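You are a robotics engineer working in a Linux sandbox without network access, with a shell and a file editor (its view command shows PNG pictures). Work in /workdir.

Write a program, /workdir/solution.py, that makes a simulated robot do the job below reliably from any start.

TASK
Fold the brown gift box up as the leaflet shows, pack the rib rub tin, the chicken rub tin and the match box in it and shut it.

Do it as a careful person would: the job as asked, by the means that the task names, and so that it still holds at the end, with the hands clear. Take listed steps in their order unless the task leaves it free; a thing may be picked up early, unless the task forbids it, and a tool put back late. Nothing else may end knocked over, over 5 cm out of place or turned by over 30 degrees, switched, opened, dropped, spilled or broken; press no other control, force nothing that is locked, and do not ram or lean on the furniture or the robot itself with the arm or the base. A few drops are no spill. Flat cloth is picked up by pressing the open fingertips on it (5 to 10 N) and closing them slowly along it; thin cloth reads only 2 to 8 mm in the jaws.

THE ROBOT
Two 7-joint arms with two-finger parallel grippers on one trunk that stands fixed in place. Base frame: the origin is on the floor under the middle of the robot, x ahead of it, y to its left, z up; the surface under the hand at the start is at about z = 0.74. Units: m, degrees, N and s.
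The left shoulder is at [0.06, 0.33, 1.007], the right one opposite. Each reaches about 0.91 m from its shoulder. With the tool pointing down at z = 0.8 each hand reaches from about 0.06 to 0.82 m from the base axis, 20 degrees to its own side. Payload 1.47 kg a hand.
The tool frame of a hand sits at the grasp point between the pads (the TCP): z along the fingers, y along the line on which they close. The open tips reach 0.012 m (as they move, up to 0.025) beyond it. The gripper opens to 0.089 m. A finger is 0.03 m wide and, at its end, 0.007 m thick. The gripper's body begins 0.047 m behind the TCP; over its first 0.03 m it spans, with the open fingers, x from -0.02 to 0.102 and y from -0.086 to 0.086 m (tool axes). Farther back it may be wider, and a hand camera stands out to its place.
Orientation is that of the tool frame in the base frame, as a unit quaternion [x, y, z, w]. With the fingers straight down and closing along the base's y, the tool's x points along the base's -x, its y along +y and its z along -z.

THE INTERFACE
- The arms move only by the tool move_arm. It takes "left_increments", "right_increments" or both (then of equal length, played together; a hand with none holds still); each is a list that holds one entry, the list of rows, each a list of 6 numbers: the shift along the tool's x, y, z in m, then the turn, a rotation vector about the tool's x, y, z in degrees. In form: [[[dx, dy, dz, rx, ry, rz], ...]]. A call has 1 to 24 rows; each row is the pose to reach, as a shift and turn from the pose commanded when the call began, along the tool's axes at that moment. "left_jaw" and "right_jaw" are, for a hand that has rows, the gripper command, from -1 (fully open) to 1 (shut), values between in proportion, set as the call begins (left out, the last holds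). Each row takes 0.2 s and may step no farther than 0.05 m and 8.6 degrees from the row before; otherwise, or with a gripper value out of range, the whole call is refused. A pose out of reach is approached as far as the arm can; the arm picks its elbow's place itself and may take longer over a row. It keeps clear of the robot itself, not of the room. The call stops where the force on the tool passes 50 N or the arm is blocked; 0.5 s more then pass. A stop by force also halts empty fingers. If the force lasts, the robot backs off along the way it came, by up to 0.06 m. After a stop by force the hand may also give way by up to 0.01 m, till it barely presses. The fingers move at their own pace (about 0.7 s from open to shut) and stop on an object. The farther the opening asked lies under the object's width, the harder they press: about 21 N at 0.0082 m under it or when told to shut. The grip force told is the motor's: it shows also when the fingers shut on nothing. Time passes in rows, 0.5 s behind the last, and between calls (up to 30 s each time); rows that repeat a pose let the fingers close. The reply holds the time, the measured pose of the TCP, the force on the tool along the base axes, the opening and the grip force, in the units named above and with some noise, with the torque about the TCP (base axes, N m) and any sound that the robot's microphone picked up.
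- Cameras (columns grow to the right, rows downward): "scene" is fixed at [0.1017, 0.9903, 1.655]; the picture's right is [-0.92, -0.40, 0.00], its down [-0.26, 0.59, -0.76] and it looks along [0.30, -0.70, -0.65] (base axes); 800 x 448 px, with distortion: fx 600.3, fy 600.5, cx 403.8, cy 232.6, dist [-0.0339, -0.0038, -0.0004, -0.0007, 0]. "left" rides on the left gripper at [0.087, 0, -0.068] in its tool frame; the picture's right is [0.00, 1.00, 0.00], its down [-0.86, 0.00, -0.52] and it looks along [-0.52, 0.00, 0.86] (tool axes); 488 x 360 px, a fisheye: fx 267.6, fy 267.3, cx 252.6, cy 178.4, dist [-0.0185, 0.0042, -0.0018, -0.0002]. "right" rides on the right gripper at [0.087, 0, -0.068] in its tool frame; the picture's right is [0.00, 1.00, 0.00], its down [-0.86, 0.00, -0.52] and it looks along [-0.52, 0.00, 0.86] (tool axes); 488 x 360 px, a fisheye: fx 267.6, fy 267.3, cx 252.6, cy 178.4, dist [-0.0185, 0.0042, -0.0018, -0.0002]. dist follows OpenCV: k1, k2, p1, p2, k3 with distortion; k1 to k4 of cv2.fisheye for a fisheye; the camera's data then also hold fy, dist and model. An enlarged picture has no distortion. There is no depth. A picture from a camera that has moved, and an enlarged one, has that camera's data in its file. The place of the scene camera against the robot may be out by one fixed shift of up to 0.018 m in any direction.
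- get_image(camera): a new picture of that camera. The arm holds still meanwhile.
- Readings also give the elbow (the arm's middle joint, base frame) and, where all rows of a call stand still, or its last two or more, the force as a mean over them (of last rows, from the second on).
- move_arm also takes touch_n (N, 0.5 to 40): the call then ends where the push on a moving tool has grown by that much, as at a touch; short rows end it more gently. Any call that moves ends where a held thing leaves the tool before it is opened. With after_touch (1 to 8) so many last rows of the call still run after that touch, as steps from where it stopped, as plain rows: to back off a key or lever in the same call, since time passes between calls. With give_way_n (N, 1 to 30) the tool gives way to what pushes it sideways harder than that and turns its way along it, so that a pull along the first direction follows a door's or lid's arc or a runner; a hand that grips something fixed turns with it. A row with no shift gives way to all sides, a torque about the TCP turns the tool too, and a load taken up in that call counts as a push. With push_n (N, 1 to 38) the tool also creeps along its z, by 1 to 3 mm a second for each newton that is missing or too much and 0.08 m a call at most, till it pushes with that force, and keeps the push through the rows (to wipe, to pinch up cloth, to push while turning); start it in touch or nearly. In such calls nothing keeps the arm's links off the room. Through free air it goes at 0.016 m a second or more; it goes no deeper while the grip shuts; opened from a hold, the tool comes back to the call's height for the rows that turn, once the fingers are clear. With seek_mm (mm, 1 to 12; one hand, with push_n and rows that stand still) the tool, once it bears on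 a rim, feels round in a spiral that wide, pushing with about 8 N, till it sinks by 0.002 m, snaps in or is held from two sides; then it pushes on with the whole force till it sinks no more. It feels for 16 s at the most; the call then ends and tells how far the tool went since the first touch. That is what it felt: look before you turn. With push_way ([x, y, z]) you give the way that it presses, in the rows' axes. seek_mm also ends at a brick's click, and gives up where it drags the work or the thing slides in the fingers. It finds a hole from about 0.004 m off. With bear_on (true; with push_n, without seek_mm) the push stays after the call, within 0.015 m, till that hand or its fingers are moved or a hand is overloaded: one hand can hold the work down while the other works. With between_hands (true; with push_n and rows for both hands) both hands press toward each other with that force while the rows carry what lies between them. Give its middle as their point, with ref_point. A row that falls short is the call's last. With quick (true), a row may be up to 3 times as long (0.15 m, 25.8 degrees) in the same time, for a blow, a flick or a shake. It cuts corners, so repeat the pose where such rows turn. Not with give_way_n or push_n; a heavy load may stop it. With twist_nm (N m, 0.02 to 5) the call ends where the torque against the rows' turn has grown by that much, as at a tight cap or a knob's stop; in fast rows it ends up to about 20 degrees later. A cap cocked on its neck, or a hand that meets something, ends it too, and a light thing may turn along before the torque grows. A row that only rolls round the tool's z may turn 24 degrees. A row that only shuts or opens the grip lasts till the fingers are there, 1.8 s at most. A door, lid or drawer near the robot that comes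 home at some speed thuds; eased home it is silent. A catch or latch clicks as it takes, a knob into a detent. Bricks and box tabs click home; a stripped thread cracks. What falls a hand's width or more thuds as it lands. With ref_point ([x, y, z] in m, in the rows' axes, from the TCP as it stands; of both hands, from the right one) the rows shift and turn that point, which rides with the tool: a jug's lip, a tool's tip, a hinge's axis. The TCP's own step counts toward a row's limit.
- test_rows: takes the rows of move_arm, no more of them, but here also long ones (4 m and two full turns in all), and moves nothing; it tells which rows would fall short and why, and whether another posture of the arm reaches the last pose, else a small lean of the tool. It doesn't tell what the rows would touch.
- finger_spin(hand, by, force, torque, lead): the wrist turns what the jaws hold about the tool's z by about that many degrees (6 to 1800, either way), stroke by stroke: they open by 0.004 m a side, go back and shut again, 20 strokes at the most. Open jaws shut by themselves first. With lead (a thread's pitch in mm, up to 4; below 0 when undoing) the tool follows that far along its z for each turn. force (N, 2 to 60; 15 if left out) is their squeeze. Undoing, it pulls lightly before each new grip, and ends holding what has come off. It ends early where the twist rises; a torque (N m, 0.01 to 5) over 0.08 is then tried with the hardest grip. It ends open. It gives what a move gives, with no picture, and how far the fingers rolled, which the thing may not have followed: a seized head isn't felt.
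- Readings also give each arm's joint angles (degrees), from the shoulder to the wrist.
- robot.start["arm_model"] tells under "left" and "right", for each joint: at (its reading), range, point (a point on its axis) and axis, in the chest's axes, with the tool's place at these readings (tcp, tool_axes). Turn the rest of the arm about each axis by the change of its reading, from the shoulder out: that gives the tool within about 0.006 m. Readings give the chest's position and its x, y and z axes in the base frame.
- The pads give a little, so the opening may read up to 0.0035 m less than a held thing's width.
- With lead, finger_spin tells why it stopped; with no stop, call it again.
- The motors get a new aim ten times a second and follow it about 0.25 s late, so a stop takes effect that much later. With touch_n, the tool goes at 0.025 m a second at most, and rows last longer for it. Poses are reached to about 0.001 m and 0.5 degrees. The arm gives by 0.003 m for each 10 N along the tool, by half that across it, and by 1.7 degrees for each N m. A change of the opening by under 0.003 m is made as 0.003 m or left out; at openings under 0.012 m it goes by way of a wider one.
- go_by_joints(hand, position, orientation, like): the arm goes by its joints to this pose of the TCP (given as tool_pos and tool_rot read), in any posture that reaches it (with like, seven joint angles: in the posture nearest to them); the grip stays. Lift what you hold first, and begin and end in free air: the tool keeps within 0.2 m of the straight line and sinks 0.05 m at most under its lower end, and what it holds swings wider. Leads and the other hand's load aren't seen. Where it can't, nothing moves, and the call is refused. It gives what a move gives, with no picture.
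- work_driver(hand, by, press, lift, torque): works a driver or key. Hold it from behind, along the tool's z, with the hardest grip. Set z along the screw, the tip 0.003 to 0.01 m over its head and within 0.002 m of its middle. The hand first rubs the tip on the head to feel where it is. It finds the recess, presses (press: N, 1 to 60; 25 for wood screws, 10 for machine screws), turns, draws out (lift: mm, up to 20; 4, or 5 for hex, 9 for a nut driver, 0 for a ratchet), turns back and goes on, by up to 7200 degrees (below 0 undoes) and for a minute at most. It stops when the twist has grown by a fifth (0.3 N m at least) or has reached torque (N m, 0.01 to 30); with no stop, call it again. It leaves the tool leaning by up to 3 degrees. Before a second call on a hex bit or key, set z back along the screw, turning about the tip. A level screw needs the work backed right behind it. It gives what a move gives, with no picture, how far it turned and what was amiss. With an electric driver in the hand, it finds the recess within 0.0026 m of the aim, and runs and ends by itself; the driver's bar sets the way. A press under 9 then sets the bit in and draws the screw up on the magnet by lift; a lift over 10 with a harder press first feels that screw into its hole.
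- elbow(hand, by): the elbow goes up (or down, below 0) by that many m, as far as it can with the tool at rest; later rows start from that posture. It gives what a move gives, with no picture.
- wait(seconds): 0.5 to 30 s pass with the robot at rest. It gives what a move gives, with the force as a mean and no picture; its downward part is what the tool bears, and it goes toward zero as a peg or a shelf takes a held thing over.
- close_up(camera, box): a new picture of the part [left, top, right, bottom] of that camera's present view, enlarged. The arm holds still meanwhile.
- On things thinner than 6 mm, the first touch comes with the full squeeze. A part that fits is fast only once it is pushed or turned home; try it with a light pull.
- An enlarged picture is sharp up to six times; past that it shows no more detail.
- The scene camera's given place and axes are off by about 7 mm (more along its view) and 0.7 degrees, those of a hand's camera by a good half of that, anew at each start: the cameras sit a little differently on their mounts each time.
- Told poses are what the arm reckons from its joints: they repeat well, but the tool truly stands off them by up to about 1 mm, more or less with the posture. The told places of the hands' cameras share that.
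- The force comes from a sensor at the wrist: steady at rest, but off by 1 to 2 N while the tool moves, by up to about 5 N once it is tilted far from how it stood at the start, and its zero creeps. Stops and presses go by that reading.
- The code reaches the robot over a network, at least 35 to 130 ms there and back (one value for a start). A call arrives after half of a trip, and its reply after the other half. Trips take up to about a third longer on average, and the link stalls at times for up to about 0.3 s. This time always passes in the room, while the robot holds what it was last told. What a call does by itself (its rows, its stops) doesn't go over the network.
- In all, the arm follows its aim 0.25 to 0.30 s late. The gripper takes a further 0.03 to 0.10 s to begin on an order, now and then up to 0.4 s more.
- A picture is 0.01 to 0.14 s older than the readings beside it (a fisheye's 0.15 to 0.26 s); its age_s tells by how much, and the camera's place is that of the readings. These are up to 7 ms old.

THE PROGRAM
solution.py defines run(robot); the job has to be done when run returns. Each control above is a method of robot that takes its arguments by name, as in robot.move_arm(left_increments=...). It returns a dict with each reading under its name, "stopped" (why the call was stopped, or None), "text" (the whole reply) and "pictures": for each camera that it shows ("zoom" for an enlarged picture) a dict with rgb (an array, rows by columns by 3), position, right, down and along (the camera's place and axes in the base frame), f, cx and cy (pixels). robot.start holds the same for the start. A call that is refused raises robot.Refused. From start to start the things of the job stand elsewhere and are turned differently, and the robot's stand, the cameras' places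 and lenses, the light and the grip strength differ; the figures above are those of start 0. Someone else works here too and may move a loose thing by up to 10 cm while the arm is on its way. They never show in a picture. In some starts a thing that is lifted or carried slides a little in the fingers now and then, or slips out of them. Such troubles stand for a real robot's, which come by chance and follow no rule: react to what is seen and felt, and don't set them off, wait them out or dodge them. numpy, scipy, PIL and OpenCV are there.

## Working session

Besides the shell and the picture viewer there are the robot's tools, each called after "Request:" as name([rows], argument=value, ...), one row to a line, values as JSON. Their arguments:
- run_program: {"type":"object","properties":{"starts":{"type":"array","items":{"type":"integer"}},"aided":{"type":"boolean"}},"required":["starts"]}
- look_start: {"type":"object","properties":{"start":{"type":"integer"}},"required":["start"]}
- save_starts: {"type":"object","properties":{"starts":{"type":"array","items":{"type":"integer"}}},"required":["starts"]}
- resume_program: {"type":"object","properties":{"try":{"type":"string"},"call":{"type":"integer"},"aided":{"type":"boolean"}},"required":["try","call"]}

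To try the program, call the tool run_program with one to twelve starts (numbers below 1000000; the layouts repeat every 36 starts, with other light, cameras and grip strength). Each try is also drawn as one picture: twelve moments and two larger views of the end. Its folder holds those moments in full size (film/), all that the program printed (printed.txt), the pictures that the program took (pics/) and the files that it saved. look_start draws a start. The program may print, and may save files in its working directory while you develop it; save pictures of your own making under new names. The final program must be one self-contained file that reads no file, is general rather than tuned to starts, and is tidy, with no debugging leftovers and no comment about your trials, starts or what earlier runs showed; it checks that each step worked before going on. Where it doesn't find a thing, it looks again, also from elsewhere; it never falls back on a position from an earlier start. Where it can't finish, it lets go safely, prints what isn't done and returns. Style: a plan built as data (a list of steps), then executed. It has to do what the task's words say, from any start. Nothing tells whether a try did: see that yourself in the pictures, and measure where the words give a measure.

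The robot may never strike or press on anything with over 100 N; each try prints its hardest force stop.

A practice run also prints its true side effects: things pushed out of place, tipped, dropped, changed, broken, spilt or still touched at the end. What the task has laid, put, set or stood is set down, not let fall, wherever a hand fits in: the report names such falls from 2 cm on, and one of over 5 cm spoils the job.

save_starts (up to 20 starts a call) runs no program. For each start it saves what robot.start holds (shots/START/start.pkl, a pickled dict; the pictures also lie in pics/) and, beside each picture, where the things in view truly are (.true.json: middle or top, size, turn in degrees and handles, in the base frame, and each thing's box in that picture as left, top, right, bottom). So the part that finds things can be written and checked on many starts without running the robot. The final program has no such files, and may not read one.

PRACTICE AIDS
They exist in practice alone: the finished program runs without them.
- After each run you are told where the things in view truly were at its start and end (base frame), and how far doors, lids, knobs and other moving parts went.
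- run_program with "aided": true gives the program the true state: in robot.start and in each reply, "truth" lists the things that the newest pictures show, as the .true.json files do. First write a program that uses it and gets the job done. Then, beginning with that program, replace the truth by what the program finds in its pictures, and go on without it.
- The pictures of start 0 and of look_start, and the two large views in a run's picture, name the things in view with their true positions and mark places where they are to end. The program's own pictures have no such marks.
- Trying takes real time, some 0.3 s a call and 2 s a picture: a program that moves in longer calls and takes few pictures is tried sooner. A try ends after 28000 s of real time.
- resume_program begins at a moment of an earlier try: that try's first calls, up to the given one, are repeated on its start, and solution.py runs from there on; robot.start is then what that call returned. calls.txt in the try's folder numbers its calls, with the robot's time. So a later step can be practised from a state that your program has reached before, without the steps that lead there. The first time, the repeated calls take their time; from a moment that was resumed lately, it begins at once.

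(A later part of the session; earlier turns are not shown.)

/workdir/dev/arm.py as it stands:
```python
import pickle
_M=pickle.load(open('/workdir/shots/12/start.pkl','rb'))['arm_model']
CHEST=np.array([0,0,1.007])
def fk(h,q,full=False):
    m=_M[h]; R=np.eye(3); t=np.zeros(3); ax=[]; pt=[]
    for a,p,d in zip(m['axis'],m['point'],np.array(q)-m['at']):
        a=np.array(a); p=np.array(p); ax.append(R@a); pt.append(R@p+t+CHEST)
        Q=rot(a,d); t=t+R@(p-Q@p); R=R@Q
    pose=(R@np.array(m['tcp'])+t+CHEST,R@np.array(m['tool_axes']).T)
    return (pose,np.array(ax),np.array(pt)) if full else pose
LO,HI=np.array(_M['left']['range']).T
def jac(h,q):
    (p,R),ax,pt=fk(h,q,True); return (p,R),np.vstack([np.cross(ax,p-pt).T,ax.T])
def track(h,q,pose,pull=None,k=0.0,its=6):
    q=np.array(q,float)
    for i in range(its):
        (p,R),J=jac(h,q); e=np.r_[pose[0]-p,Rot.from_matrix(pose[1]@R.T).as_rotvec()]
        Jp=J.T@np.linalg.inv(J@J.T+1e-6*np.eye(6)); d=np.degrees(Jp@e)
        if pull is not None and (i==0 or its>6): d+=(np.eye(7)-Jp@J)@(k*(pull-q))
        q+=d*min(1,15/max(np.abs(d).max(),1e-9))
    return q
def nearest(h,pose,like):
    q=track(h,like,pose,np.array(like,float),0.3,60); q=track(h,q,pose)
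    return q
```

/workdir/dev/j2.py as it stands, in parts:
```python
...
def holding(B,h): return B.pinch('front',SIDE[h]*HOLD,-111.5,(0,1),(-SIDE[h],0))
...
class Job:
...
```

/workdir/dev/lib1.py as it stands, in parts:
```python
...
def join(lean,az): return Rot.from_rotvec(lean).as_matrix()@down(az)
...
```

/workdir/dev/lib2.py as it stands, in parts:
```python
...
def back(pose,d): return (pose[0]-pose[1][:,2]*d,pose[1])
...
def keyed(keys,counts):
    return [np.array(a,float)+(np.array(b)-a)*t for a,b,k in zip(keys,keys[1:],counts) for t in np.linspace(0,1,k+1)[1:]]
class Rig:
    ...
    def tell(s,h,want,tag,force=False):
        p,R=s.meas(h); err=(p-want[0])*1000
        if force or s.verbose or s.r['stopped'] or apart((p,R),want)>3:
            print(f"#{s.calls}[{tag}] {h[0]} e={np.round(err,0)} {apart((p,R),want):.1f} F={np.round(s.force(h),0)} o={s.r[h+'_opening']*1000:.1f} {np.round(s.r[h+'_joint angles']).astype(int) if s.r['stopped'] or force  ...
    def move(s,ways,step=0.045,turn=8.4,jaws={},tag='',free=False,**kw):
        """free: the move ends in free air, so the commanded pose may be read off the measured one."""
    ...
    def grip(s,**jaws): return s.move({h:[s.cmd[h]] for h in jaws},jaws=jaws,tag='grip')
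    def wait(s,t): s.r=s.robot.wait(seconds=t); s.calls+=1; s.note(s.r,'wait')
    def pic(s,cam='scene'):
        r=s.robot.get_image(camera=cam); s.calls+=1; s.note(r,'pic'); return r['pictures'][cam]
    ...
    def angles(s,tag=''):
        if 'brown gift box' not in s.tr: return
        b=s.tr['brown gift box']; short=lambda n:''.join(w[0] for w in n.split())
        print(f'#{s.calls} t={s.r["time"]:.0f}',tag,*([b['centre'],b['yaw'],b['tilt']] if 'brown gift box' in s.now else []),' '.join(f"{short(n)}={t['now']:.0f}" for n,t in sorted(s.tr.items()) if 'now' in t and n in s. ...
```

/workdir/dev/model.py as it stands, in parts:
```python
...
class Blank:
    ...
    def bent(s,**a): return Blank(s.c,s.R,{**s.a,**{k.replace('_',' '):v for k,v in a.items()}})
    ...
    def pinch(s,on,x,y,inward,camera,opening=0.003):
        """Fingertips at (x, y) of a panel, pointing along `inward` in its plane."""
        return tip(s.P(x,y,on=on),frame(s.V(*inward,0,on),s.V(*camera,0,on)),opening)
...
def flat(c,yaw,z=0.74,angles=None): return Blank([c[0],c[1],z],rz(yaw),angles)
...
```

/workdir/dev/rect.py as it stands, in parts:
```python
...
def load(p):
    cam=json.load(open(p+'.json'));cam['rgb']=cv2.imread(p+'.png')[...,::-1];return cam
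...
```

Request:
resume_program(try="runs/029_start12", call=192, aided=true)

```text
start 12: the program ran to its end; ended at 405 s after 12 calls; force stops 0; side effects: none; picture: runs/030_start12/film.png
truly, at the start (base frame, m): brown gift box middle [0.487, -0.042, 0.741], turned -94.0 degrees; rib rub tin middle [0.479, -0.463, 0.748], turned 100.0 degrees; brown gift box inside top [0.491, -0.043, 0.743], turned -94.0 degrees; chicken rub tin middle [0.592, -0.363, 0.748], turned 80.0 degrees; match box middle [0.486, 0.392, 0.748], turned 79.0 degrees; brown gift box left outer wall middle [0.498, 0.102, 0.741], turned to 0.0 degrees (shut 90.0, open 0.0); brown gift box left front ear middle [0.396, 0.1, 0.741], turned to -0.0 degrees (shut 90.0, open 0.0); brown gift box left wall top middle [0.501, 0.142, 0.741], turned to 0.0 degrees (shut 90.0, open 0.0); brown gift box left inner wall middle [0.504, 0.181, 0.741], turned to 0.0 degrees (shut 90.0, open 0.0); brown gift box left back ear middle [0.599, 0.084, 0.741], turned to 0.0 degrees (shut 90.0, open 0.0); brown gift box front wall middle [0.384, -0.034, 0.741], turned to 0.0 degrees (shut 90.0, open 0.0); brown gift box back wall middle [0.59, -0.05, 0.741], turned to -0.0 degrees (shut 90.0, open 0.0); brown gift box right inner wall middle [0.47, -0.266, 0.741], turned to 0.0 degrees (shut 90.0, open 0.0); brown gift box right front ear middle [0.375, -0.169, 0.741], turned to -0.0 degrees (shut 90.0, open 0.0); brown gift box left lid wing middle [0.701, 0.066, 0.741], turned to 0.0 degrees (shut 90.0, open 0.0); brown gift box right wall top middle [0.473, -0.227, 0.741], turned to 0.0 degrees (shut 90.0, open 0.0)
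truly, at the end (base frame, m): brown gift box middle [0.496, 0.002, 0.741], turned -89.0 degrees; brown gift box right back ear middle [0.535, -0.102, 0.777], turned to 89.6 degrees (shut 90.0, open 0.0); brown gift box right wall top middle [0.498, -0.103, 0.815], turned to 86.1 degrees (shut 90.0, open 0.0); brown gift box right lid wing middle [0.497, -0.085, 0.795], turned to 110.1 degrees (shut 90.0, open 0.0); brown gift box right outer wall middle [0.498, -0.106, 0.778], turned to 89.6 degrees (shut 90.0, open 0.0); brown gift box right inner wall middle [0.498, -0.099, 0.779], turned to 93.3 degrees (shut 90.0, open 0.0); brown gift box back wall middle [0.563, 0.004, 0.778], turned to 89.7 degrees (shut 90.0, open 0.0); brown gift box lid middle [0.498, 0.002, 0.82], turned to 85.1 degrees (shut 90.0, open 0.0); brown gift box left wall top middle [0.494, 0.108, 0.815], turned to 87.9 degrees (shut 90.0, open 0.0); brown gift box left front ear middle [0.457, 0.107, 0.777], turned to 89.6 degrees (shut 90.0, open 0.0); brown gift box left outer wall middle [0.494, 0.111, 0.778], turned to 89.6 degrees (shut 90.0, open 0.0); brown gift box left inner wall middle [0.494, 0.104, 0.779], turned to 91.9 degrees (shut 90.0, open 0.0); brown gift box left back ear middle [0.53, 0.108, 0.777], turned to 89.6 degrees (shut 90.0, open 0.0); brown gift box front wall middle [0.429, 0.001, 0.778], turned to 89.2 degrees (shut 90.0, open 0.0); leaflet middle [0.973, 0.067, 0.873], turned -83.0 degrees
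truly, parts that move: brown gift box left outer wall turns from 90 (shut) to 0 (open) degrees: 0 at the start, 0 to 90.3 on the way, 89.6 at the end; brown gift box left front ear turns from 90 (shut) to 0 (open) degrees: -0 at the start, -0 to 172 on the way, 89.6 at the end; brown gift box left wall top turns from 90 (shut) to 0 (open) degrees: 0 at the start, 0 to 99.7 on the way, 87.9 at the end; brown gift box left inner wall turns from 90 (shut) to 0 (open) degrees: 0 at the start, 0 to 109 on the way, 91.9 at the end; brown gift box left back ear turns from 90 (shut) to 0 (open) degrees: 0 at the start, 0 to 171.8 on the way, 89.6 at the end; brown gift box front wall turns from 90 (shut) to 0 (open) degrees: 0 at the start, 0 to 89.5 on the way, 89.2 at the end; brown gift box back wall turns from 90 (shut) to 0 (open) degrees: -0 at the start, -0 to 91.1 on the way, 89.7 at the end; brown gift box right inner wall turns from 90 (shut) to 0 (open) degrees: 0 at the start, 0 to 94.1 on the way, 93.3 at the end
#1[over] l e=[-0. -0.  1.] 0.4 F=[-0. -1. -0.] o=0.0 
#2[z88] l e=[-0. -0.  2.] 0.4 F=[-1. -1.  5.] o=0.0 
#2 t=386  [0.496, 0.002, 0.741] -89.0 0 bw=91 fw=89 lfe=90 liw=92 llw=89 lwt=88 l=82 rbe=90 riw=93 rlw=104 rwt=86 tf=96
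#3[z82] l e=[ 0. -0.  7.] 0.4 F=[-4.  2. 14.] o=0.0 [ 16  16  26 118 -10  47 138]
#3 t=387  [0.496, 0.002, 0.741] -89.0 0 bw=91 fw=89 lfe=90 liw=92 llw=89 lwt=88 l=83 rbe=90 riw=93 rlw=105 rwt=86 tf=96
#4[z78] l e=[ 1. -1. 10.] 0.5 F=[-6.  5. 19.] o=0.0 [ 16  16  26 118 -10  47 138]
#4 t=388  [0.496, 0.002, 0.741] -89.0 0 bw=90 fw=89 lfe=90 liw=92 llw=89 lwt=88 l=84 rbe=90 riw=93 rlw=106 rwt=86 tf=95
#5[z75] l e=[ 1. -1. 12.] 0.5 F=[-7.  6. 23.] o=0.0 [ 16  17  26 118 -10  47 138]
#5 t=389  [0.496, 0.002, 0.741] -89.0 0 bw=90 fw=89 lfe=90 liw=92 llw=89 lwt=88 l=84 rbe=90 riw=93 rlw=107 rwt=86 tf=95
#6[z73] l e=[ 1. -1. 13.] 0.5 F=[-7.  7. 24.] o=0.0 [ 16  17  26 118 -10  46 138]
#6 t=390  [0.496, 0.002, 0.741] -89.0 0 bw=90 fw=89 lfe=90 liw=92 llw=88 lwt=88 l=85 rbe=90 riw=93 rlw=109 rwt=86 tf=94
#7[z71] l e=[ 1. -1. 14.] 0.6 F=[-8.  7. 27.] o=0.0 [ 16  17  26 118 -10  46 139]
#7 t=391  [0.496, 0.002, 0.741] -89.0 0 bw=90 fw=89 lfe=90 liw=92 llw=88 lwt=88 l=85 rbe=90 riw=93 rlw=110 rwt=86 tf=94
#8[up] l e=[-0.  0. -2.] 0.2 F=[-0. -0. -1.] o=0.0 
#8 t=392 up [0.496, 0.002, 0.741] -89.0 0 bw=90 fw=89 lfe=90 liw=92 llw=89 lwt=88 l=85 rbe=90 riw=93 rlw=110 rwt=86 tf=94
#9 t=403 later [0.496, 0.002, 0.741] -89.0 0 bw=90 fw=89 lfe=90 liw=92 llw=89 lwt=88 l=85 rbe=90 riw=93 rlw=110 rwt=86 tf=94
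#10[away] l e=[-1.  0. -1.] 0.4 F=[-0.  0. -1.] o=0.0
```

```bash
cd /workdir; for r in 023 024 025 026 027; do echo == $r; ls -d runs/${r}*; head -2 runs/${r}*/calls.txt | cut -c1-100; grep -n -E "max|lifted|wing|met|crease|released|unfolded|back |held" runs/${r}*/printed.txt | cut -c1-170 | head -14; done
```

```text
== 023
runs/023_start12
1 4.1 s go_by_joints
2 8.0 s go_by_joints
4:#12 t=30 lifted [0.434, 0.088, 0.749] -88.0 6 bw=6 fw=14
8:#15[max] r e=[2. 0. 6.] 0.5 F=[-1. -4. 15.] o=3.2 [ 18  61  24  65   7 101 -55]
9:#15 t=37 max [0.429, 0.077, 0.741] -88.0 0 fw=141 lfe=-8 rfe=-8
11:#20 t=46 lifted [0.439, 0.077, 0.796] -89.0 14 fw=67 riw=2 row=2 rwt=2
12:#23 t=53 wing [0.44, 0.076, 0.8] -89.0 13 fw=71
22:#31 t=69 back [0.549, 0.0, 0.742] -90.0 0 bw=62 fw=72
28:#47 t=104 held [0.549, 0.0, 0.742] -90.0 0 bw=56 fw=71 lbe=73 lfe=75
45:#67[roll] r e=[0. 5. 8.] 0.7 F=[-0. -1.  5.] o=53.6 [-20  26  42 123  -5  27   2]in row 2 (right hand): the held thing left the tool; the commanded pose is no
== 024
runs/024_start12
1 4.1 s go_by_joints
2 8.0 s go_by_joints
2:#5 t=70 met [0.548, 0.0, 0.741] -90.0 0 bw=134 l=-4
6:#9[crease] r e=[10.  1. 21.] 1.2 F=[ 4. -2. 30.] o=0.0 [ 44  49 -27  78  27  72 -78]
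7:#9 t=75 creased [0.543, 0.0, 0.741] -91.0 0 bw=143 lbe=-13 l=3 rbe=-13
9:#11 t=77 released [0.536, -0.001, 0.741] -91.0 0 bw=120 lbe=-4 l=4 rbe=-4
17:#17 t=87 unfolded [0.536, -0.004, 0.747] -91.0 4 bw=76 lbe=-4 l=3
18:#19 t=89 back [0.533, -0.002, 0.741] -89.0 0 lbe=-4
19:#22 t=94 held [0.533, -0.004, 0.742] -89.0 0 bw=74 fw=71 lbe=-4 rbe=-4
25:#36 t=127 held [0.533, -0.003, 0.742] -89.0 0 bw=70 fw=71 lbe=69 lfe=74 l=3
47:#61[roll] r e=[1. 1. 4.] 0.2 F=[ 1. -2.  3.] o=30.8 [  0  20  24 126 -18  27  18]in row 1 (right hand): the held thing left the tool; the commanded pose is no
== 025
runs/025_start12
1 4.1 s go_by_joints
2 8.0 s go_by_joints
== 026
runs/026_start12
1 4.1 s go_by_joints
2 8.0 s go_by_joints
== 027
runs/027_start12
1 4.1 s go_by_joints
2 8.0 s go_by_joints
10:#4[clamp] r e=[-1. -3. -1.] 0.7 F=[0. 1. 2.] o=23.7 [ 20  19   8 132 -20  22  44]in row 2 (right hand): the held thing left the tool; the commanded pose is no
```

```bash
cd /workdir; python3 - <<'E'
import json,glob,numpy as np
S={}
for n in range(36):
    T={}
    for c in ('scene','left','right'):
        d=json.load(open(f'shots/{n}/pics/000_{c}.true.json'))
        L=d if isinstance(d,list) else d.get('things',d)
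        for t in L: T[t['name']]=t
    for k,t in T.items():
        if not k.startswith('brown gift box ') : S.setdefault(k,set()).add(tuple(np.round(t.get('size',[0]),3)))
    f=lambda k:(' '.join(f'{v:6.3f}' for v in T[k]['centre'][:2])+f" {T[k]['yaw']:5.0f}") if k in T else ' '*19
    print(f'{n:2d}',f('brown gift box'),'|',f('rib rub tin'),'|',f('chicken rub tin'),'|',f('match box'),'|',f('leaflet'),T['brown gift box']['centre'][2])
print(S)
E
cat dev/rect.py; cat dev/dry.py | head -120
```

```text
 0  0.483 -0.002  -140 |  0.418 -0.337    33 |  0.598 -0.381   115 |  0.425  0.390   -25 |                     0.741
 1  0.435  0.002   -80 |  0.330 -0.274   -91 |  0.622 -0.393    39 |  0.426  0.383   -29 |                     0.741
 2  0.535 -0.001  -152 |  0.447 -0.421   140 |  0.661 -0.411   159 |  0.428  0.262    93 |                     0.741
 3  0.422 -0.059   -87 |  0.383 -0.409   -69 |  0.543 -0.552    22 |  0.578  0.212  -114 |                     0.741
 4  0.516  0.047   -55 |  0.584 -0.220   -42 |  0.397 -0.325   138 |  0.628  0.412   -75 |                     0.741
 5  0.528  0.037   -82 |  0.526 -0.370  -146 |  0.729 -0.280    25 |  0.596  0.402   142 |                     0.741
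 6  0.557  0.025  -157 |  0.383 -0.391   154 |  0.544 -0.382  -116 |  0.522  0.406  -168 |                     0.741
 7  0.386  0.017   -85 |  0.502 -0.292  -178 |  0.624 -0.354   164 |  0.471  0.382    41 |                     0.741
 8  0.473 -0.114   -65 |  0.348 -0.394   -31 |  0.691 -0.348    67 |  0.530  0.337  -137 |                     0.741
 9  0.380 -0.030   -84 |  0.429 -0.397  -113 |  0.624 -0.298    91 |  0.488  0.281   157 |                     0.741
10  0.588 -0.160   -21 |  0.502 -0.477   155 |  0.770 -0.372     4 |  0.463  0.185   -96 |                     0.741
11  0.418  0.133   -92 |  0.473 -0.320    98 |  0.534 -0.201  -108 |  0.537  0.452  -146 |                     0.741
12  0.487 -0.042   -94 |  0.479 -0.463   100 |  0.592 -0.363    80 |  0.486  0.392    79 |                     0.741
13  0.467  0.087  -120 |  0.434 -0.283   102 |  0.584 -0.312   118 |  0.556  0.461   143 |                     0.741
14  0.463  0.106   -99 |  0.361 -0.317    57 |  0.370 -0.195   -33 |  0.481  0.466    59 |                     0.741
15  0.505  0.045   -58 |  0.494 -0.285   120 |  0.824 -0.176    63 |  0.474  0.388  -152 |                     0.741
16  0.553  0.165  -140 |  0.526 -0.279    72 |  0.470 -0.149  -178 |  0.446  0.414   -86 |                     0.741
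17  0.430  0.109   -98 |  0.622 -0.225   124 |  0.366 -0.256    42 |  0.453  0.474  -131 |                     0.741
18  0.654 -0.082    56 |  0.540 -0.448  -176 |  0.798 -0.337  -154 |  0.562  0.278   104 |                     0.741
19  0.669 -0.027    51 |  0.474 -0.326   133 |  0.701 -0.397    96 |  0.729  0.322   -70 |                     0.741
20  0.524 -0.086   -69 |  0.479 -0.416   -34 |  0.677 -0.383    -3 |  0.565  0.230  -167 |                     0.741
21  0.413 -0.058   -71 |  0.401 -0.451   -87 |  0.671 -0.283  -127 |  0.427  0.243   161 |                     0.741
22  0.417 -0.032  -104 |  0.526 -0.417  -156 |  0.509 -0.301   -83 |  0.380  0.461  -128 |                     0.741
23  0.551  0.004   137 |  0.335 -0.396   179 |  0.619 -0.294   -10 |  0.414  0.338   -72 |                     0.741
24  0.532 -0.052    39 |  0.346 -0.455    62 |  0.493 -0.351    49 |  0.608  0.350   173 |                     0.741
25  0.520  0.100  -128 |  0.463 -0.275   100 |  0.706 -0.290   141 |  0.619  0.460   145 |                     0.741
26  0.424 -0.085   -95 |  0.359 -0.442    83 |  0.564 -0.360   -38 |  0.370  0.321    35 |                     0.741
27  0.368  0.007   -99 |  0.357 -0.435   -63 |  0.654 -0.258   -59 |  0.491  0.308   164 |                     0.741
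28  0.418  0.101   -76 |  0.350 -0.205   141 |  0.566 -0.269    12 |  0.412  0.515     3 |                     0.741
29  0.335  0.004   -90 |  0.338 -0.360   118 |  0.476 -0.265   109 |  0.496  0.364  -151 |                     0.741
30  0.421  0.055  -128 |  0.488 -0.408   164 |  0.314 -0.270    10 |  0.361  0.353    -9 |                     0.741
31  0.524  0.003   -61 |  0.431 -0.243   158 |  0.575 -0.365   172 |  0.460  0.326   138 |                     0.741
32  0.544 -0.023   -16 |  0.315 -0.391    85 |  0.618 -0.315    -6 |  0.436  0.378    11 |                     0.741
33  0.479  0.104  -100 |  0.508 -0.349   159 |  0.773 -0.156   118 |  0.740  0.345    96 |                     0.741
34  0.441  0.020   159 |  0.298 -0.416  -151 |  0.540 -0.464  -118 |  0.401  0.269   171 |                     0.741
35  0.449 -0.031   -65 |  0.414 -0.402     9 |  0.728 -0.189  -170 |  0.488  0.343   -29 |                     0.741
{'brown gift box': {(np.float64(0.216), np.float64(0.133), np.float64(0.003))}, 'rib rub tin': {(np.float64(0.094), np.float64(0.054), np.float64(0.016))}, 'chicken rub tin': {(np.float64(0.094), np.float64(0.054), np.float64(0.016))}, 'match box': {(np.float64(0.11), np.float64(0.046), np.float64(0.016))}}
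import json,numpy as np,cv2
def proj(cam,P):
    P=np.asarray(P,float)
    d=P-np.array(cam['position'])
    x=d@np.array(cam['right']);y=d@np.array(cam['down']);z=d@np.array(cam['along'])
    f=cam['f'];fy=cam.get('fy',f)
    m=cam.get('model')
    if m=='fisheye':
        r=np.hypot(x,y)+1e-12;th=np.arctan2(r,z);k=cam['dist'];t2=th*th
        td=th*(1+t2*(k[0]+t2*(k[1]+t2*(k[2]+t2*k[3]))))
        a=x/r*td;b=y/r*td
    else:
        a=x/z;b=y/z
        if m=='radial':
            k1,k2,p1,p2,k3=cam['dist'];r2=a*a+b*b;g=1+r2*(k1+r2*(k2+r2*k3))
            a,b=a*g+2*p1*a*b+p2*(r2+2*a*a),b*g+p1*(r2+2*b*b)+2*p2*a*b
    return np.stack([f*a+cam['cx'],fy*b+cam['cy']],-1)
def load(p):
    cam=json.load(open(p+'.json'));cam['rgb']=cv2.imread(p+'.png')[...,::-1];return cam
def rectify(cam,c,yaw,x0,x1,y0,y1,res,z):
    a=np.radians(yaw);u=np.array([np.cos(a),np.sin(a),0]);v=np.array([-np.sin(a),np.cos(a),0])
    X,Y=np.meshgrid(np.arange(x0,x1,res),np.arange(y1,y0,-res))
    P=np.array([c[0],c[1],z])+X[...,None]*u+Y[...,None]*v
    q=proj(cam,P).astype(np.float32)
    return cv2.remap(np.ascontiguousarray(cam['rgb']),q[...,0],q[...,1],cv2.INTER_CUBIC)
"""Kinematic stand-in for the robot: postures and clearances of a plan."""
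import sys,os
src=open('/workdir/dev/clear.py').read().split('\n',1)[1]
exec(src); exec(open('/workdir/dev/arm.py').read())
def links(h,q):
    (p,R),ax,pt=fk(h,q,True)
    return [('upper',pt[1],pt[2],0.06),('fore',pt[3],pt[4],0.055),('j6',pt[4],pt[4]+(p-R[:,2]*0.247-pt[4]),0.05),('hand',p-R[:,2]*0.25,p-R[:,2]*0.11,0.047)]
def seg(a,b,c,d):
    t=np.linspace(0,1,9)[:,None]; P=a+(b-a)*t; cd=d-c; u=np.clip((P-c)@cd/max(cd@cd,1e-9),0,1)[:,None]
    return np.linalg.norm(P-c-u*cd,axis=1).min()
def margin(h,q):
    m=np.minimum(q-LO,HI-q); m[3]=min(m[3],160-q[3]+10); return m.min(),int(m.argmin())+1
class Dry:
    dry=True
    class Refused(Exception): pass
    def __init__(s,q=None,show=8):
        s.q=q or {h:np.array([27,-3,3,119,0,64,-150.]) for h in HANDS}; s.o={h:0.0889 for h in HANDS}; s.t=0; s.tag=''; s.job=None; s.show=show; s.runs=[]; s.cur={}; s.quiet=False
        s.start=s.reply()
    def reply(s):
        r=dict(stopped=None,text='',time=s.t)
        for h in HANDS:
            p,R=fk(h,s.q[h]); r.update({h+'_tool_pos':p,h+'_tool_rot':Rot.from_matrix(R).as_quat(),h+'_contact_force':np.zeros(3),h+'_opening':max(s.o[h],0.003),h+'_joint angles':s.q[h].copy()})
        return r
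    def check(s,res,B=None):
        L={h:links(h,s.q[h]) for h in HANDS}
        def put(k,d): res[k]=min(res.get(k,1e9),d)
        for n,a,b,r in L['left']:
            for m,c,d,r2 in L['right']: put(f'l:{n}~r:{m}',(seg(a,b,c,d)-r-r2)*1000-10)
        for h in HANDS:
            for n,a,b,r in L[h]:
                put(f'{h[0]}:{n}~table',(min(a[2],b[2])-r-0.74)*1000-10); put(f'{h[0]}:{n}~y',(0.66-max(abs(a[1]),abs(b[1]))-r)*1000)
                if B is not None and n!='hand':
                    for pn in ('lid','flap','left wing','right wing'):
                        Rr,c=B.frame(pn); w=SAMP[pn][::7]@Rr.T+c; ab=b-a; u=np.clip((w-a)@ab/(ab@ab),0,1)[:,None]
                        put(f'{h[0]}:{n}~{pn}',(np.linalg.norm(w-a-u*ab,axis=1).min()-r)*1000)
        for d,(a,b) in clear(B,{h:(fk(h,s.q[h]),s.o[h]) for h in HANDS},s.show):
            if 'tip' not in a or b=='table' or ':' in b: put(a+'~'+b,d)
    def report(s,hs,worst,res):
        if s.quiet: return
        print(f'{s.t:5.0f} {s.tag:12s}',' '.join(f'{h[0]}{np.round(s.q[h]).astype(int).tolist()}'+(f' !J{worst[h][1]}:{worst[h][0]:.0f}' if worst[h][0]<15 else '') for h in hs),' '.join(f'{k}={d:.0f}' for k,d in sorted(res.items(),key=lambda e:e[1])[:5] if d<s.show))
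    def move_arm(s,**k):
        hs=[h for h in HANDS if h+'_increments' in k]; base={h:fk(h,s.q[h]) for h in hs}; worst={h:(999,0) for h in hs}; res={}
        for h in hs:
            if h+'_jaw' in k: s.o[h]=(1-k[h+'_jaw'])/2*0.0889
        n=len(k[hs[0]+'_increments'][0]); assert 1<=n<=24
        for i in range(n):
            for h in hs:
                row=np.array(k[h+'_increments'][0][i]); p,R=base[h]; pose=(p+R@row[:3],R@Rot.from_rotvec(row[3:],degrees=True).as_matrix())
                now=fk(h,s.q[h]); assert np.linalg.norm(now[0]-pose[0])<=0.0501*(3 if k.get('quick') else 1) and apart(now,pose)<=8.61*(3 if k.get('quick') else 1),(s.tag,h,i)
                s.q[h]=track(h,track(h,s.q[h],between(now,pose,0.5),its=2),pose,its=4); worst[h]=min(worst[h],margin(h,s.q[h]))
                if h in s.cur: s.cur[h][-1].append(pose)
            if not s.quiet and (i%3==2 or i==n-1): s.check(res,s.job.B if s.job and getattr(s.job,'still',True) else None)
        s.t+=0.2*n+0.6
        if s.tag!='grip': s.report(hs,worst,res)
        return s.reply()
    def go_by_joints(s,hand,position,orientation,like):
        h=hand; pose=(np.array(position),Rot.from_quat(orientation).as_matrix()); q0=s.q[h].copy(); q=nearest(h,pose,like); res={}
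        for t in np.linspace(0,1,10)[1:]:
            s.q[h]=q0+(q-q0)*t
            if not s.quiet: s.check(res,s.job.B if s.job else None)
        s.t+=0.7+np.abs(q-q0).max()/50; s.report([h],{h:margin(h,q)},res)
        s.cur[h]=(s.tag,h,q.copy(),[pose]); s.runs.append(s.cur[h]); return s.reply()
    def wait(s,seconds): s.t+=seconds; return s.reply()
def swivels(h,q):
    """Postures that share the tool pose of q."""
    pose=fk(h,q); out=[]
    for sg in (1,-1):
        c=q.copy(); last=None
        for i in range(22):
            n=np.linalg.svd(jac(h,c)[1])[2][-1]
            n=n*(np.sign(n@last) if last is not None else sg); last=n; c=track(h,c+n*14,pose,its=3)
            if margin(h,c)[0]<0: break
            out.append(c)
    return [q]+out
def best(runs,tags):
    for tag,h,q,poses in runs:
        if tag not in tags: continue
        rows=[]
        for c in swivels(h,q):
            x=c.copy(); w=(999,0); ey=[]; ez=[]
            for P in poses:
                x=track(h,x,P,its=4); w=min(w,margin(h,x)); e=fk(h,x,True)[2][3]; ey.append(e[1]*-SIDE[h]); ez.append(e[2])
            rows.append((w,c,x,min(ey),max(ey),min(ez)))
        print(tag,h)
        for w,c,x,a,b,z in sorted(rows,key=lambda r:-r[0][0])[:12:2]: print(f'   J{w[1]}:{w[0]:.0f}',np.round(c).astype(int).tolist(),'->',np.round(x).astype(int).tolist(),f'elbow y {a:.2f}..{b:.2f} z>{z:.2f}')
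```

```bash
cd /workdir; sed -n 10,22p runs/023_start12/printed.txt | cut -c1-200; python3 - <<'E'
import json
for i,l in enumerate(open('runs/023_start12/log.jsonl')):
    d=json.loads(l)
    if 15<i<33: print(i,d['tag'],d['r']['time'])
E
sed -n 18,30p runs/023_start12/calls.txt
```

```text
#17 t=42 front [0.43, 0.076, 0.742] -89.0 0 fw=71
#20 t=46 lifted [0.439, 0.077, 0.796] -89.0 14 fw=67 riw=2 row=2 rwt=2
#23 t=53 wing [0.44, 0.076, 0.8] -89.0 13 fw=71
#24[fold back] l e=[1. 2. 1.] 0.8 F=[ 2. -0.  1.] o=3.2 
#24[fold back] r e=[-2.  0.  0.] 0.8 F=[-4. -1.  2.] o=3.2 
#24 t=57  [0.546, 0.001, 0.742] -89.0 1 fw=73 l=8
#26[fold back] l e=[ 0. -0.  3.] 1.2 F=[-2. -1.  7.] o=3.2 
#26[fold back] r e=[ 0. -0.  0.] 0.1 F=[-1. -0. -0.] o=3.2 
#26 t=61  [0.549, 0.0, 0.742] -90.0 0 fw=58 l=-3
#28[fold back] l e=[0. 0. 0.] 0.4 F=[-1. -2.  2.] o=2.9 
#28[fold back] r e=[-1. -0.  0.] 0.1 F=[-1.  1.  0.] o=3.2 
#28 t=65  [0.549, 0.0, 0.742] -90.0 0 fw=71
#31 t=69 back [0.549, 0.0, 0.742] -90.0 0 bw=62 fw=72
16 unfold 39.8
17 grip 41.8
18 reseat 42.6
19 grip 43.7
20 lift blank 45.6
21 wing 49.3
22 onto wing 51.5
23 grip 52.8
24 fold back 57.4
25 check 58.2
26 fold back 61.1
27 check 62.0
28 fold back 64.7
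29 check 65.6
30 grip 66.9
31 off wing 68.7
32 back ear 71.5
18 42.6 s move_arm
19 43.7 s move_arm
20 45.6 s move_arm
21 49.3 s go_by_joints
22 51.5 s move_arm
23 52.8 s move_arm
24 57.4 s move_arm
25 58.2 s move_arm
26 61.1 s move_arm
27 62.0 s move_arm
28 64.7 s move_arm
29 65.6 s move_arm
30 66.9 s move_arm
```

```bash
cd /workdir; cat > dev/t2.py <<'E'
def run(robot):
    j=Job(robot); g=j.g; rest=71; B=flat([0.55,0],-90,angles=dict(front=rest,back=85))
    wing=lambda S:S.pinch('left wing',-132,210,(1,0),(0,-1))
    st=lambda b,l,f:B.bent(back=b,lid=l,front=rest+f)
    def to(keys,n,tag):
        L=[st(*k) for k in keyed(keys,n)]; g.move({'left':[wing(S) for S in L],'right':[holding(S,'right') for S in L]},tag=tag); g.tell('left',g.cmd['left'],tag,True); g.pic(); g.angles(tag)
    top=(143,-13,-14); now=(85,0,0)
    for hold in (12,30):
        to([now,top],[9],'max'); g.wait(hold); g.angles('held'); now=(86,0,0); to([top,now],[9],'unfold'); g.grip(left=0.06); g.pic(); g.angles('rest'); g.wait(5); g.angles('rest later'); g.grip(left=0)
E
cat dev/lib2.py dev/model.py dev/j2.py dev/j3.py dev/t2.py > solution.py
```

```text
(no output)
```

Request:
resume_program(try="runs/023_start12", call=25, aided=true)

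```text
start 12: the program ran to its end; ended at 130 s after 18 calls; force stops 0; side effects: rub box front is still touched; rub box left dust is still touched; picture: runs/031_start12/film.png
truly, at the start (base frame, m): brown gift box middle [0.487, -0.042, 0.741], turned -94.0 degrees; rib rub tin middle [0.479, -0.463, 0.748], turned 100.0 degrees; brown gift box inside top [0.491, -0.043, 0.743], turned -94.0 degrees; chicken rub tin middle [0.592, -0.363, 0.748], turned 80.0 degrees; match box middle [0.486, 0.392, 0.748], turned 79.0 degrees; brown gift box left outer wall middle [0.498, 0.102, 0.741], turned to 0.0 degrees (shut 90.0, open 0.0); brown gift box left front ear middle [0.396, 0.1, 0.741], turned to -0.0 degrees (shut 90.0, open 0.0); brown gift box left wall top middle [0.501, 0.142, 0.741], turned to 0.0 degrees (shut 90.0, open 0.0); brown gift box left inner wall middle [0.504, 0.181, 0.741], turned to 0.0 degrees (shut 90.0, open 0.0); brown gift box left back ear middle [0.599, 0.084, 0.741], turned to 0.0 degrees (shut 90.0, open 0.0); brown gift box front wall middle [0.384, -0.034, 0.741], turned to 0.0 degrees (shut 90.0, open 0.0); brown gift box back wall middle [0.59, -0.05, 0.741], turned to -0.0 degrees (shut 90.0, open 0.0); brown gift box right inner wall middle [0.47, -0.266, 0.741], turned to 0.0 degrees (shut 90.0, open 0.0); brown gift box right front ear middle [0.375, -0.169, 0.741], turned to -0.0 degrees (shut 90.0, open 0.0); brown gift box left lid wing middle [0.701, 0.066, 0.741], turned to 0.0 degrees (shut 90.0, open 0.0); brown gift box right wall top middle [0.473, -0.227, 0.741], turned to 0.0 degrees (shut 90.0, open 0.0)
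truly, at the end (base frame, m): brown gift box middle [0.553, -0.001, 0.743], turned -90.0 degrees; rib rub tin middle [0.479, -0.463, 0.748], turned 100.0 degrees; brown gift box inside top [0.557, -0.001, 0.744], turned -90.0 degrees; chicken rub tin middle [0.592, -0.363, 0.748], turned 80.0 degrees; match box middle [0.485, 0.405, 0.748], turned 79.0 degrees; brown gift box left lid wing middle [0.625, 0.122, 0.883], turned to 0.3 degrees (shut 90.0, open 0.0); brown gift box right front ear middle [0.474, -0.136, 0.774], turned to -0.7 degrees (shut 90.0, open 0.0); brown gift box front wall middle [0.474, -0.001, 0.777], turned to 70.7 degrees (shut 90.0, open 0.0); brown gift box left back ear middle [0.621, 0.134, 0.779], turned to -1.0 degrees (shut 90.0, open 0.0); brown gift box right outer wall middle [0.552, -0.146, 0.742], turned to 0.7 degrees (shut 90.0, open 0.0); brown gift box left outer wall middle [0.553, 0.144, 0.744], turned to -0.0 degrees (shut 90.0, open 0.0); brown gift box lid middle [0.625, -0.003, 0.881], turned to -3.8 degrees (shut 90.0, open 0.0); brown gift box right wall top middle [0.552, -0.186, 0.742], turned to 1.0 degrees (shut 90.0, open 0.0); brown gift box left wall top middle [0.553, 0.184, 0.745], turned to 0.6 degrees (shut 90.0, open 0.0); brown gift box left inner wall middle [0.554, 0.223, 0.746], turned to 0.2 degrees (shut 90.0, open 0.0); brown gift box right back ear middle [0.62, -0.136, 0.776], turned to -1.0 degrees (shut 90.0, open 0.0)
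truly, parts that move: brown gift box left outer wall turns from 90 (shut) to 0 (open) degrees: 0 at the start, 0 to 1.2 on the way, -0 at the end; brown gift box left front ear turns from 90 (shut) to 0 (open) degrees: -0 at the start, -7.5 to 0.1 on the way, -0.8 at the end; brown gift box left wall top turns from 90 (shut) to 0 (open) degrees: 0 at the start, 0 to 0.9 on the way, 0.6 at the end; brown gift box left inner wall turns from 90 (shut) to 0 (open) degrees: 0 at the start, 0 to 0.2 on the way, 0.2 at the end; brown gift box left back ear turns from 90 (shut) to 0 (open) degrees: 0 at the start, -6.8 to 0.1 on the way, -1 at the end; brown gift box front wall turns from 90 (shut) to 0 (open) degrees: 0 at the start, 0 to 141.3 on the way, 70.7 at the end; brown gift box back wall turns from 90 (shut) to 0 (open) degrees: -0 at the start, -0 to 6.5 on the way, 0.5 at the end; brown gift box right inner wall turns from 90 (shut) to 0 (open) degrees: 0 at the start, 0 to 1.8 on the way, 1.3 at the end
#1[max] l e=[ 1. -0.  4.] 1.0 F=[2. 0. 7.] o=3.6 [-32  43  24 119  72  81 -16]
#2 t=61 max [0.55, 0.0, 0.741] -90.0 0 fw=57 lbe=-3 l=-6
#3 t=74 held [0.55, 0.0, 0.741] -90.0 0 fw=57 lbe=-7 l=-8
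#4[unfold] l e=[-1. -3.  1.] 0.8 F=[-1. -1.  6.] o=3.2 [-24  50  22  94  72  84  45]
#5 t=76 unfold [0.552, -0.002, 0.742] -90.0 0 fw=71 l=-4
#7 t=78 rest [0.553, -0.002, 0.742] -90.0 0 fw=70
#8 t=84 rest later [0.553, -0.002, 0.742] -90.0 0 fw=70
#10[max] l e=[1. 0. 2.] 0.9 F=[3. 1. 5.] o=3.2 [-32  42  24 119  72  80 -16]
#11 t=87 max [0.548, 0.001, 0.741] -89.0 0 fw=58 lbe=-3 l=-6
#12 t=118 held [0.548, 0.001, 0.741] -89.0 0 fw=58 lbe=-5 l=-7
#13[unfold] l e=[-1. -2. -1.] 0.6 F=[-1. -1.  2.] o=3.2 [-24  50  22  94  72  84  44]
#14 t=121 unfold [0.553, -0.001, 0.742] -90.0 0 fw=70 l=-4
#16 t=122 rest [0.553, -0.001, 0.743] -91.0 1 fw=70
#17 t=128 rest later [0.553, -0.001, 0.743] -91.0 1 fw=70
```

```bash
cd /workdir; python3 - <<'E'
import json,numpy as np
for i,l in enumerate(open('runs/031_start12/log.jsonl')):
    d=json.loads(l); T={t['name'].replace('brown gift box ',''):t for t in d['truth'] or []}
    if 'lid' in T and 'brown gift box' in T:
        b=np.array(T['brown gift box']['centre']); p=np.array(T['lid']['pivot'])
        print(i,d['tag'],round(d['r']['time']),round(np.degrees(np.arctan2(p[2]-0.7414,p[0]-b[0]-0.0665)),1),T['lid']['now'],T['brown gift box']['tilt'],T.get('back wall',{}).get('now'))
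E
```

```text
0 start 58 78.7 7.8 1 None
1 max 61 137.2 -5.7 0 NoneTraceback (most recent call last):
  File "<stdin>", line 6, in <module>
KeyError: 'time'
```

```bash
cd /workdir; python3 - <<'E'
import json,numpy as np
for i,l in enumerate(open('runs/031_start12/log.jsonl')):
    d=json.loads(l); T={t['name'].replace('brown gift box ',''):t for t in d['truth'] or []}
    if 'lid' in T and 'brown gift box' in T:
        b=np.array(T['brown gift box']['centre']); p=np.array(T['lid']['pivot'])
        print(i,d['tag'],round(d['r'].get('time',0)),round(np.degrees(np.arctan2(p[2]-0.7414,p[0]-b[0]-0.0665)),1),T['lid']['now'],T['brown gift box']['tilt'],T.get('back wall',{}).get('now'))
E
```

```text
0 start 58 78.7 7.8 1 None
1 max 61 137.2 -5.7 0 None
2 pic 0 137.2 -5.7 0 None
3 wait 74 138.9 -7.7 0 None
4 unfold 76 89.6 -4.3 0 None
5 pic 0 89.6 -4.2 0 None
6 grip 78 78.6 -1.3 0 None
7 pic 0 78.6 -1.3 0 None
8 wait 84 78.6 -1.3 0 None
9 grip 85 88.8 -3.5 0 None
10 max 87 137.2 -5.9 0 None
11 pic 0 137.2 -5.9 0 None
12 wait 118 137.7 -6.7 0 None
13 unfold 121 89.6 -3.9 0 None
14 pic 0 89.6 -3.9 0 None
15 grip 122 78.7 -1.3 1 None
16 pic 0 78.7 -1.3 1 None
17 wait 128 78.7 -1.3 1 None
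18 grip 130 89.6 -3.8 1 None
```

```bash
cd /workdir; cat > dev/t2.py <<'E'
def run(robot):
    j=Job(robot); g=j.g; rest=71; B=flat([0.55,0],-90,angles=dict(front=rest,back=85))
    wing=lambda S:S.pinch('left wing',-132,210,(1,0),(0,-1))
    st=lambda b,l,f:B.bent(back=b,lid=l,front=rest+f)
    def say(tag):
        p=np.array(g.tr['lid']['pivot']); b=g.tr['brown gift box']['centre']; print(tag,round(np.degrees(np.arctan2(p[2]-0.7414,p[0]-b[0]-0.0665)),1),g.tr['lid']['now'],'lid' in g.now)
    g.cmd['left']=wing(st(143,-13,-14)); g.cmd['right']=holding(st(143,-13,-14),'right')
    L=[st(*k) for k in keyed([(143,-13,-14),(80,0,0)],[9])]; g.move({'left':[wing(S) for S in L],'right':[holding(S,'right') for S in L]}); say('unfolded')
    g.grip(left=0.08); g.move({'left':[back(g.cmd['left'],0.08)]}); say('free'); g.wait(10); say('later')
E
cat dev/lib2.py dev/model.py dev/j2.py dev/j3.py dev/t2.py > solution.py
```

```text
(no output)
```

Request:
resume_program(try="runs/031_start12", call=37, aided=true)

```text
start 12: the program ran to its end; ended at 134 s after 4 calls; force stops 0; side effects: rub box front is still touched; picture: runs/032_start12/film.png
truly, at the start (base frame, m): brown gift box middle [0.487, -0.042, 0.741], turned -94.0 degrees; rib rub tin middle [0.479, -0.463, 0.748], turned 100.0 degrees; brown gift box inside top [0.491, -0.043, 0.743], turned -94.0 degrees; chicken rub tin middle [0.592, -0.363, 0.748], turned 80.0 degrees; match box middle [0.486, 0.392, 0.748], turned 79.0 degrees; brown gift box left outer wall middle [0.498, 0.102, 0.741], turned to 0.0 degrees (shut 90.0, open 0.0); brown gift box left front ear middle [0.396, 0.1, 0.741], turned to -0.0 degrees (shut 90.0, open 0.0); brown gift box left wall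 top middle [0.501, 0.142, 0.741], turned to 0.0 degrees (shut 90.0, open 0.0); brown gift box left inner wall middle [0.504, 0.181, 0.741], turned to 0.0 degrees (shut 90.0, open 0.0); brown gift box left back ear middle [0.599, 0.084, 0.741], turned to 0.0 degrees (shut 90.0, open 0.0); brown gift box front wall middle [0.384, -0.034, 0.741], turned to 0.0 degrees (shut 90.0, open 0.0); brown gift box back wall middle [0.59, -0.05, 0.741], turned to -0.0 degrees (shut 90.0, open 0.0); brown gift box right inner wall middle [0.47, -0.266, 0.741], turned to 0.0 degrees (shut 90.0, open 0.0); brown gift box right front ear middle [0.375, -0.169, 0.741], turned to -0.0 degrees (shut 90.0, open 0.0); brown gift box left lid wing middle [0.701, 0.066, 0.741], turned to 0.0 degrees (shut 90.0, open 0.0); brown gift box right wall top middle [0.473, -0.227, 0.741], turned to 0.0 degrees (shut 90.0, open 0.0)
truly, at the end (base frame, m): brown gift box middle [0.553, -0.001, 0.743], turned -90.0 degrees; rib rub tin middle [0.479, -0.463, 0.748], turned 100.0 degrees; brown gift box inside top [0.557, -0.001, 0.744], turned -90.0 degrees; chicken rub tin middle [0.592, -0.363, 0.748], turned 80.0 degrees; match box middle [0.485, 0.405, 0.748], turned 79.0 degrees; brown gift box right front ear middle [0.474, -0.136, 0.774], turned to -0.7 degrees (shut 90.0, open 0.0); brown gift box front wall middle [0.475, -0.001, 0.777], turned to 70.4 degrees (shut 90.0, open 0.0); brown gift box left lid wing middle [0.65, 0.122, 0.88], turned to -0.1 degrees (shut 90.0, open 0.0); brown gift box right outer wall middle [0.552, -0.146, 0.742], turned to 0.7 degrees (shut 90.0, open 0.0); brown gift box left back ear middle [0.628, 0.134, 0.779], turned to -0.9 degrees (shut 90.0,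 open 0.0); brown gift box right wall top middle [0.552, -0.186, 0.742], turned to 1.0 degrees (shut 90.0, open 0.0); brown gift box left inner wall middle [0.554, 0.223, 0.746], turned to 0.2 degrees (shut 90.0, open 0.0); brown gift box left wall top middle [0.554, 0.184, 0.745], turned to 0.6 degrees (shut 90.0, open 0.0); brown gift box right back ear middle [0.626, -0.137, 0.776], turned to -0.9 degrees (shut 90.0, open 0.0); brown gift box back wall middle [0.627, -0.002, 0.779], turned to 78.5 degrees (shut 90.0, open 0.0); brown gift box left outer wall middle [0.554, 0.144, 0.744], turned to -0.0 degrees (shut 90.0, open 0.0)
truly, parts that move: brown gift box left outer wall turns from 90 (shut) to 0 (open) degrees: 0 at the start, 0 to 1.2 on the way, -0 at the end; brown gift box left front ear turns from 90 (shut) to 0 (open) degrees: -0 at the start, -7.5 to 0.1 on the way, -0.8 at the end; brown gift box left wall top turns from 90 (shut) to 0 (open) degrees: 0 at the start, 0 to 0.9 on the way, 0.6 at the end; brown gift box left inner wall turns from 90 (shut) to 0 (open) degrees: 0 at the start, 0 to 0.2 on the way, 0.2 at the end; brown gift box left back ear turns from 90 (shut) to 0 (open) degrees: 0 at the start, -6.8 to 0.1 on the way, -0.9 at the end; brown gift box front wall turns from 90 (shut) to 0 (open) degrees: 0 at the start, 0 to 141.3 on the way, 70.4 at the end; brown gift box back wall turns from 90 (shut) to 0 (open) degrees: -0 at the start, -0 to 78.5 on the way, 78.5 at the end; brown gift box right inner wall turns from 90 (shut) to 0 (open) degrees: 0 at the start, 0 to 1.8 on the way, 1.3 at the end
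unfolded 83.4 -3.9 True
free 78.7 -1.7 False
later 78.7 -1.7 False
```

```bash
cd /workdir; python3 - <<'E'
import cv2,numpy as np
rows=[]
for ns in ((0,10,19),(23,29,33)):
    for c in ('left','right'):
        rows.append(np.hstack([cv2.imread(f'shots/{n}/pics/000_{c}.png') for n in ns]))
cv2.imwrite('/tmp/a.png',np.vstack(rows))
E
cat shots/0/pics/000_left.json; python3 -c "
import pickle;d=pickle.load(open('/workdir/shots/0/start.pkl','rb'));print(d.keys());print({k:(v if k!='rgb' else v.shape) for k,v in d['pictures']['left'].items()})"
```

```text
{"position": [0.3465, 0.1634, 1.0995], "right": [-0.0009, 1.0, -0.0005], "down": [0.8555, 0.001, 0.5178], "along": [0.5178, 0.0001, -0.8555], "f": 267.6, "cx": 252.6, "cy": 178.4, "fy": 267.3, "dist": [-0.0185, 0.0042, -0.0018, -0.0002], "model": "fisheye", "age_s": 0.183}dict_keys(['stopped', 'text', 'time', 'left_tool_pos', 'left_tool_rot', 'left_contact_force', 'left_torque', 'left_opening', 'left_grip_force', 'left_joint angles', 'left_elbow', 'right_tool_pos', 'right_tool_rot', 'right_contact_force', 'right_torque', 'right_opening', 'right_grip_force', 'right_joint angles', 'right_elbow', 'chest position', 'chest axes', 'pictures', 'arm_model'])
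{'position': array([0.3465, 0.1634, 1.0995]), 'right': array([-9.e-04,  1.e+00, -5.e-04]), 'down': array([0.8555, 0.001 , 0.5178]), 'along': array([ 5.178e-01,  1.000e-04, -8.555e-01]), 'f': 267.6, 'cx': 252.6, 'cy': 178.4, 'fy': 267.3, 'dist': array([-0.0185,  0.0042, -0.0018, -0.0002]), 'model': 'fisheye', 'age_s': 0.183, 'rgb': (360, 488, 3)}
```

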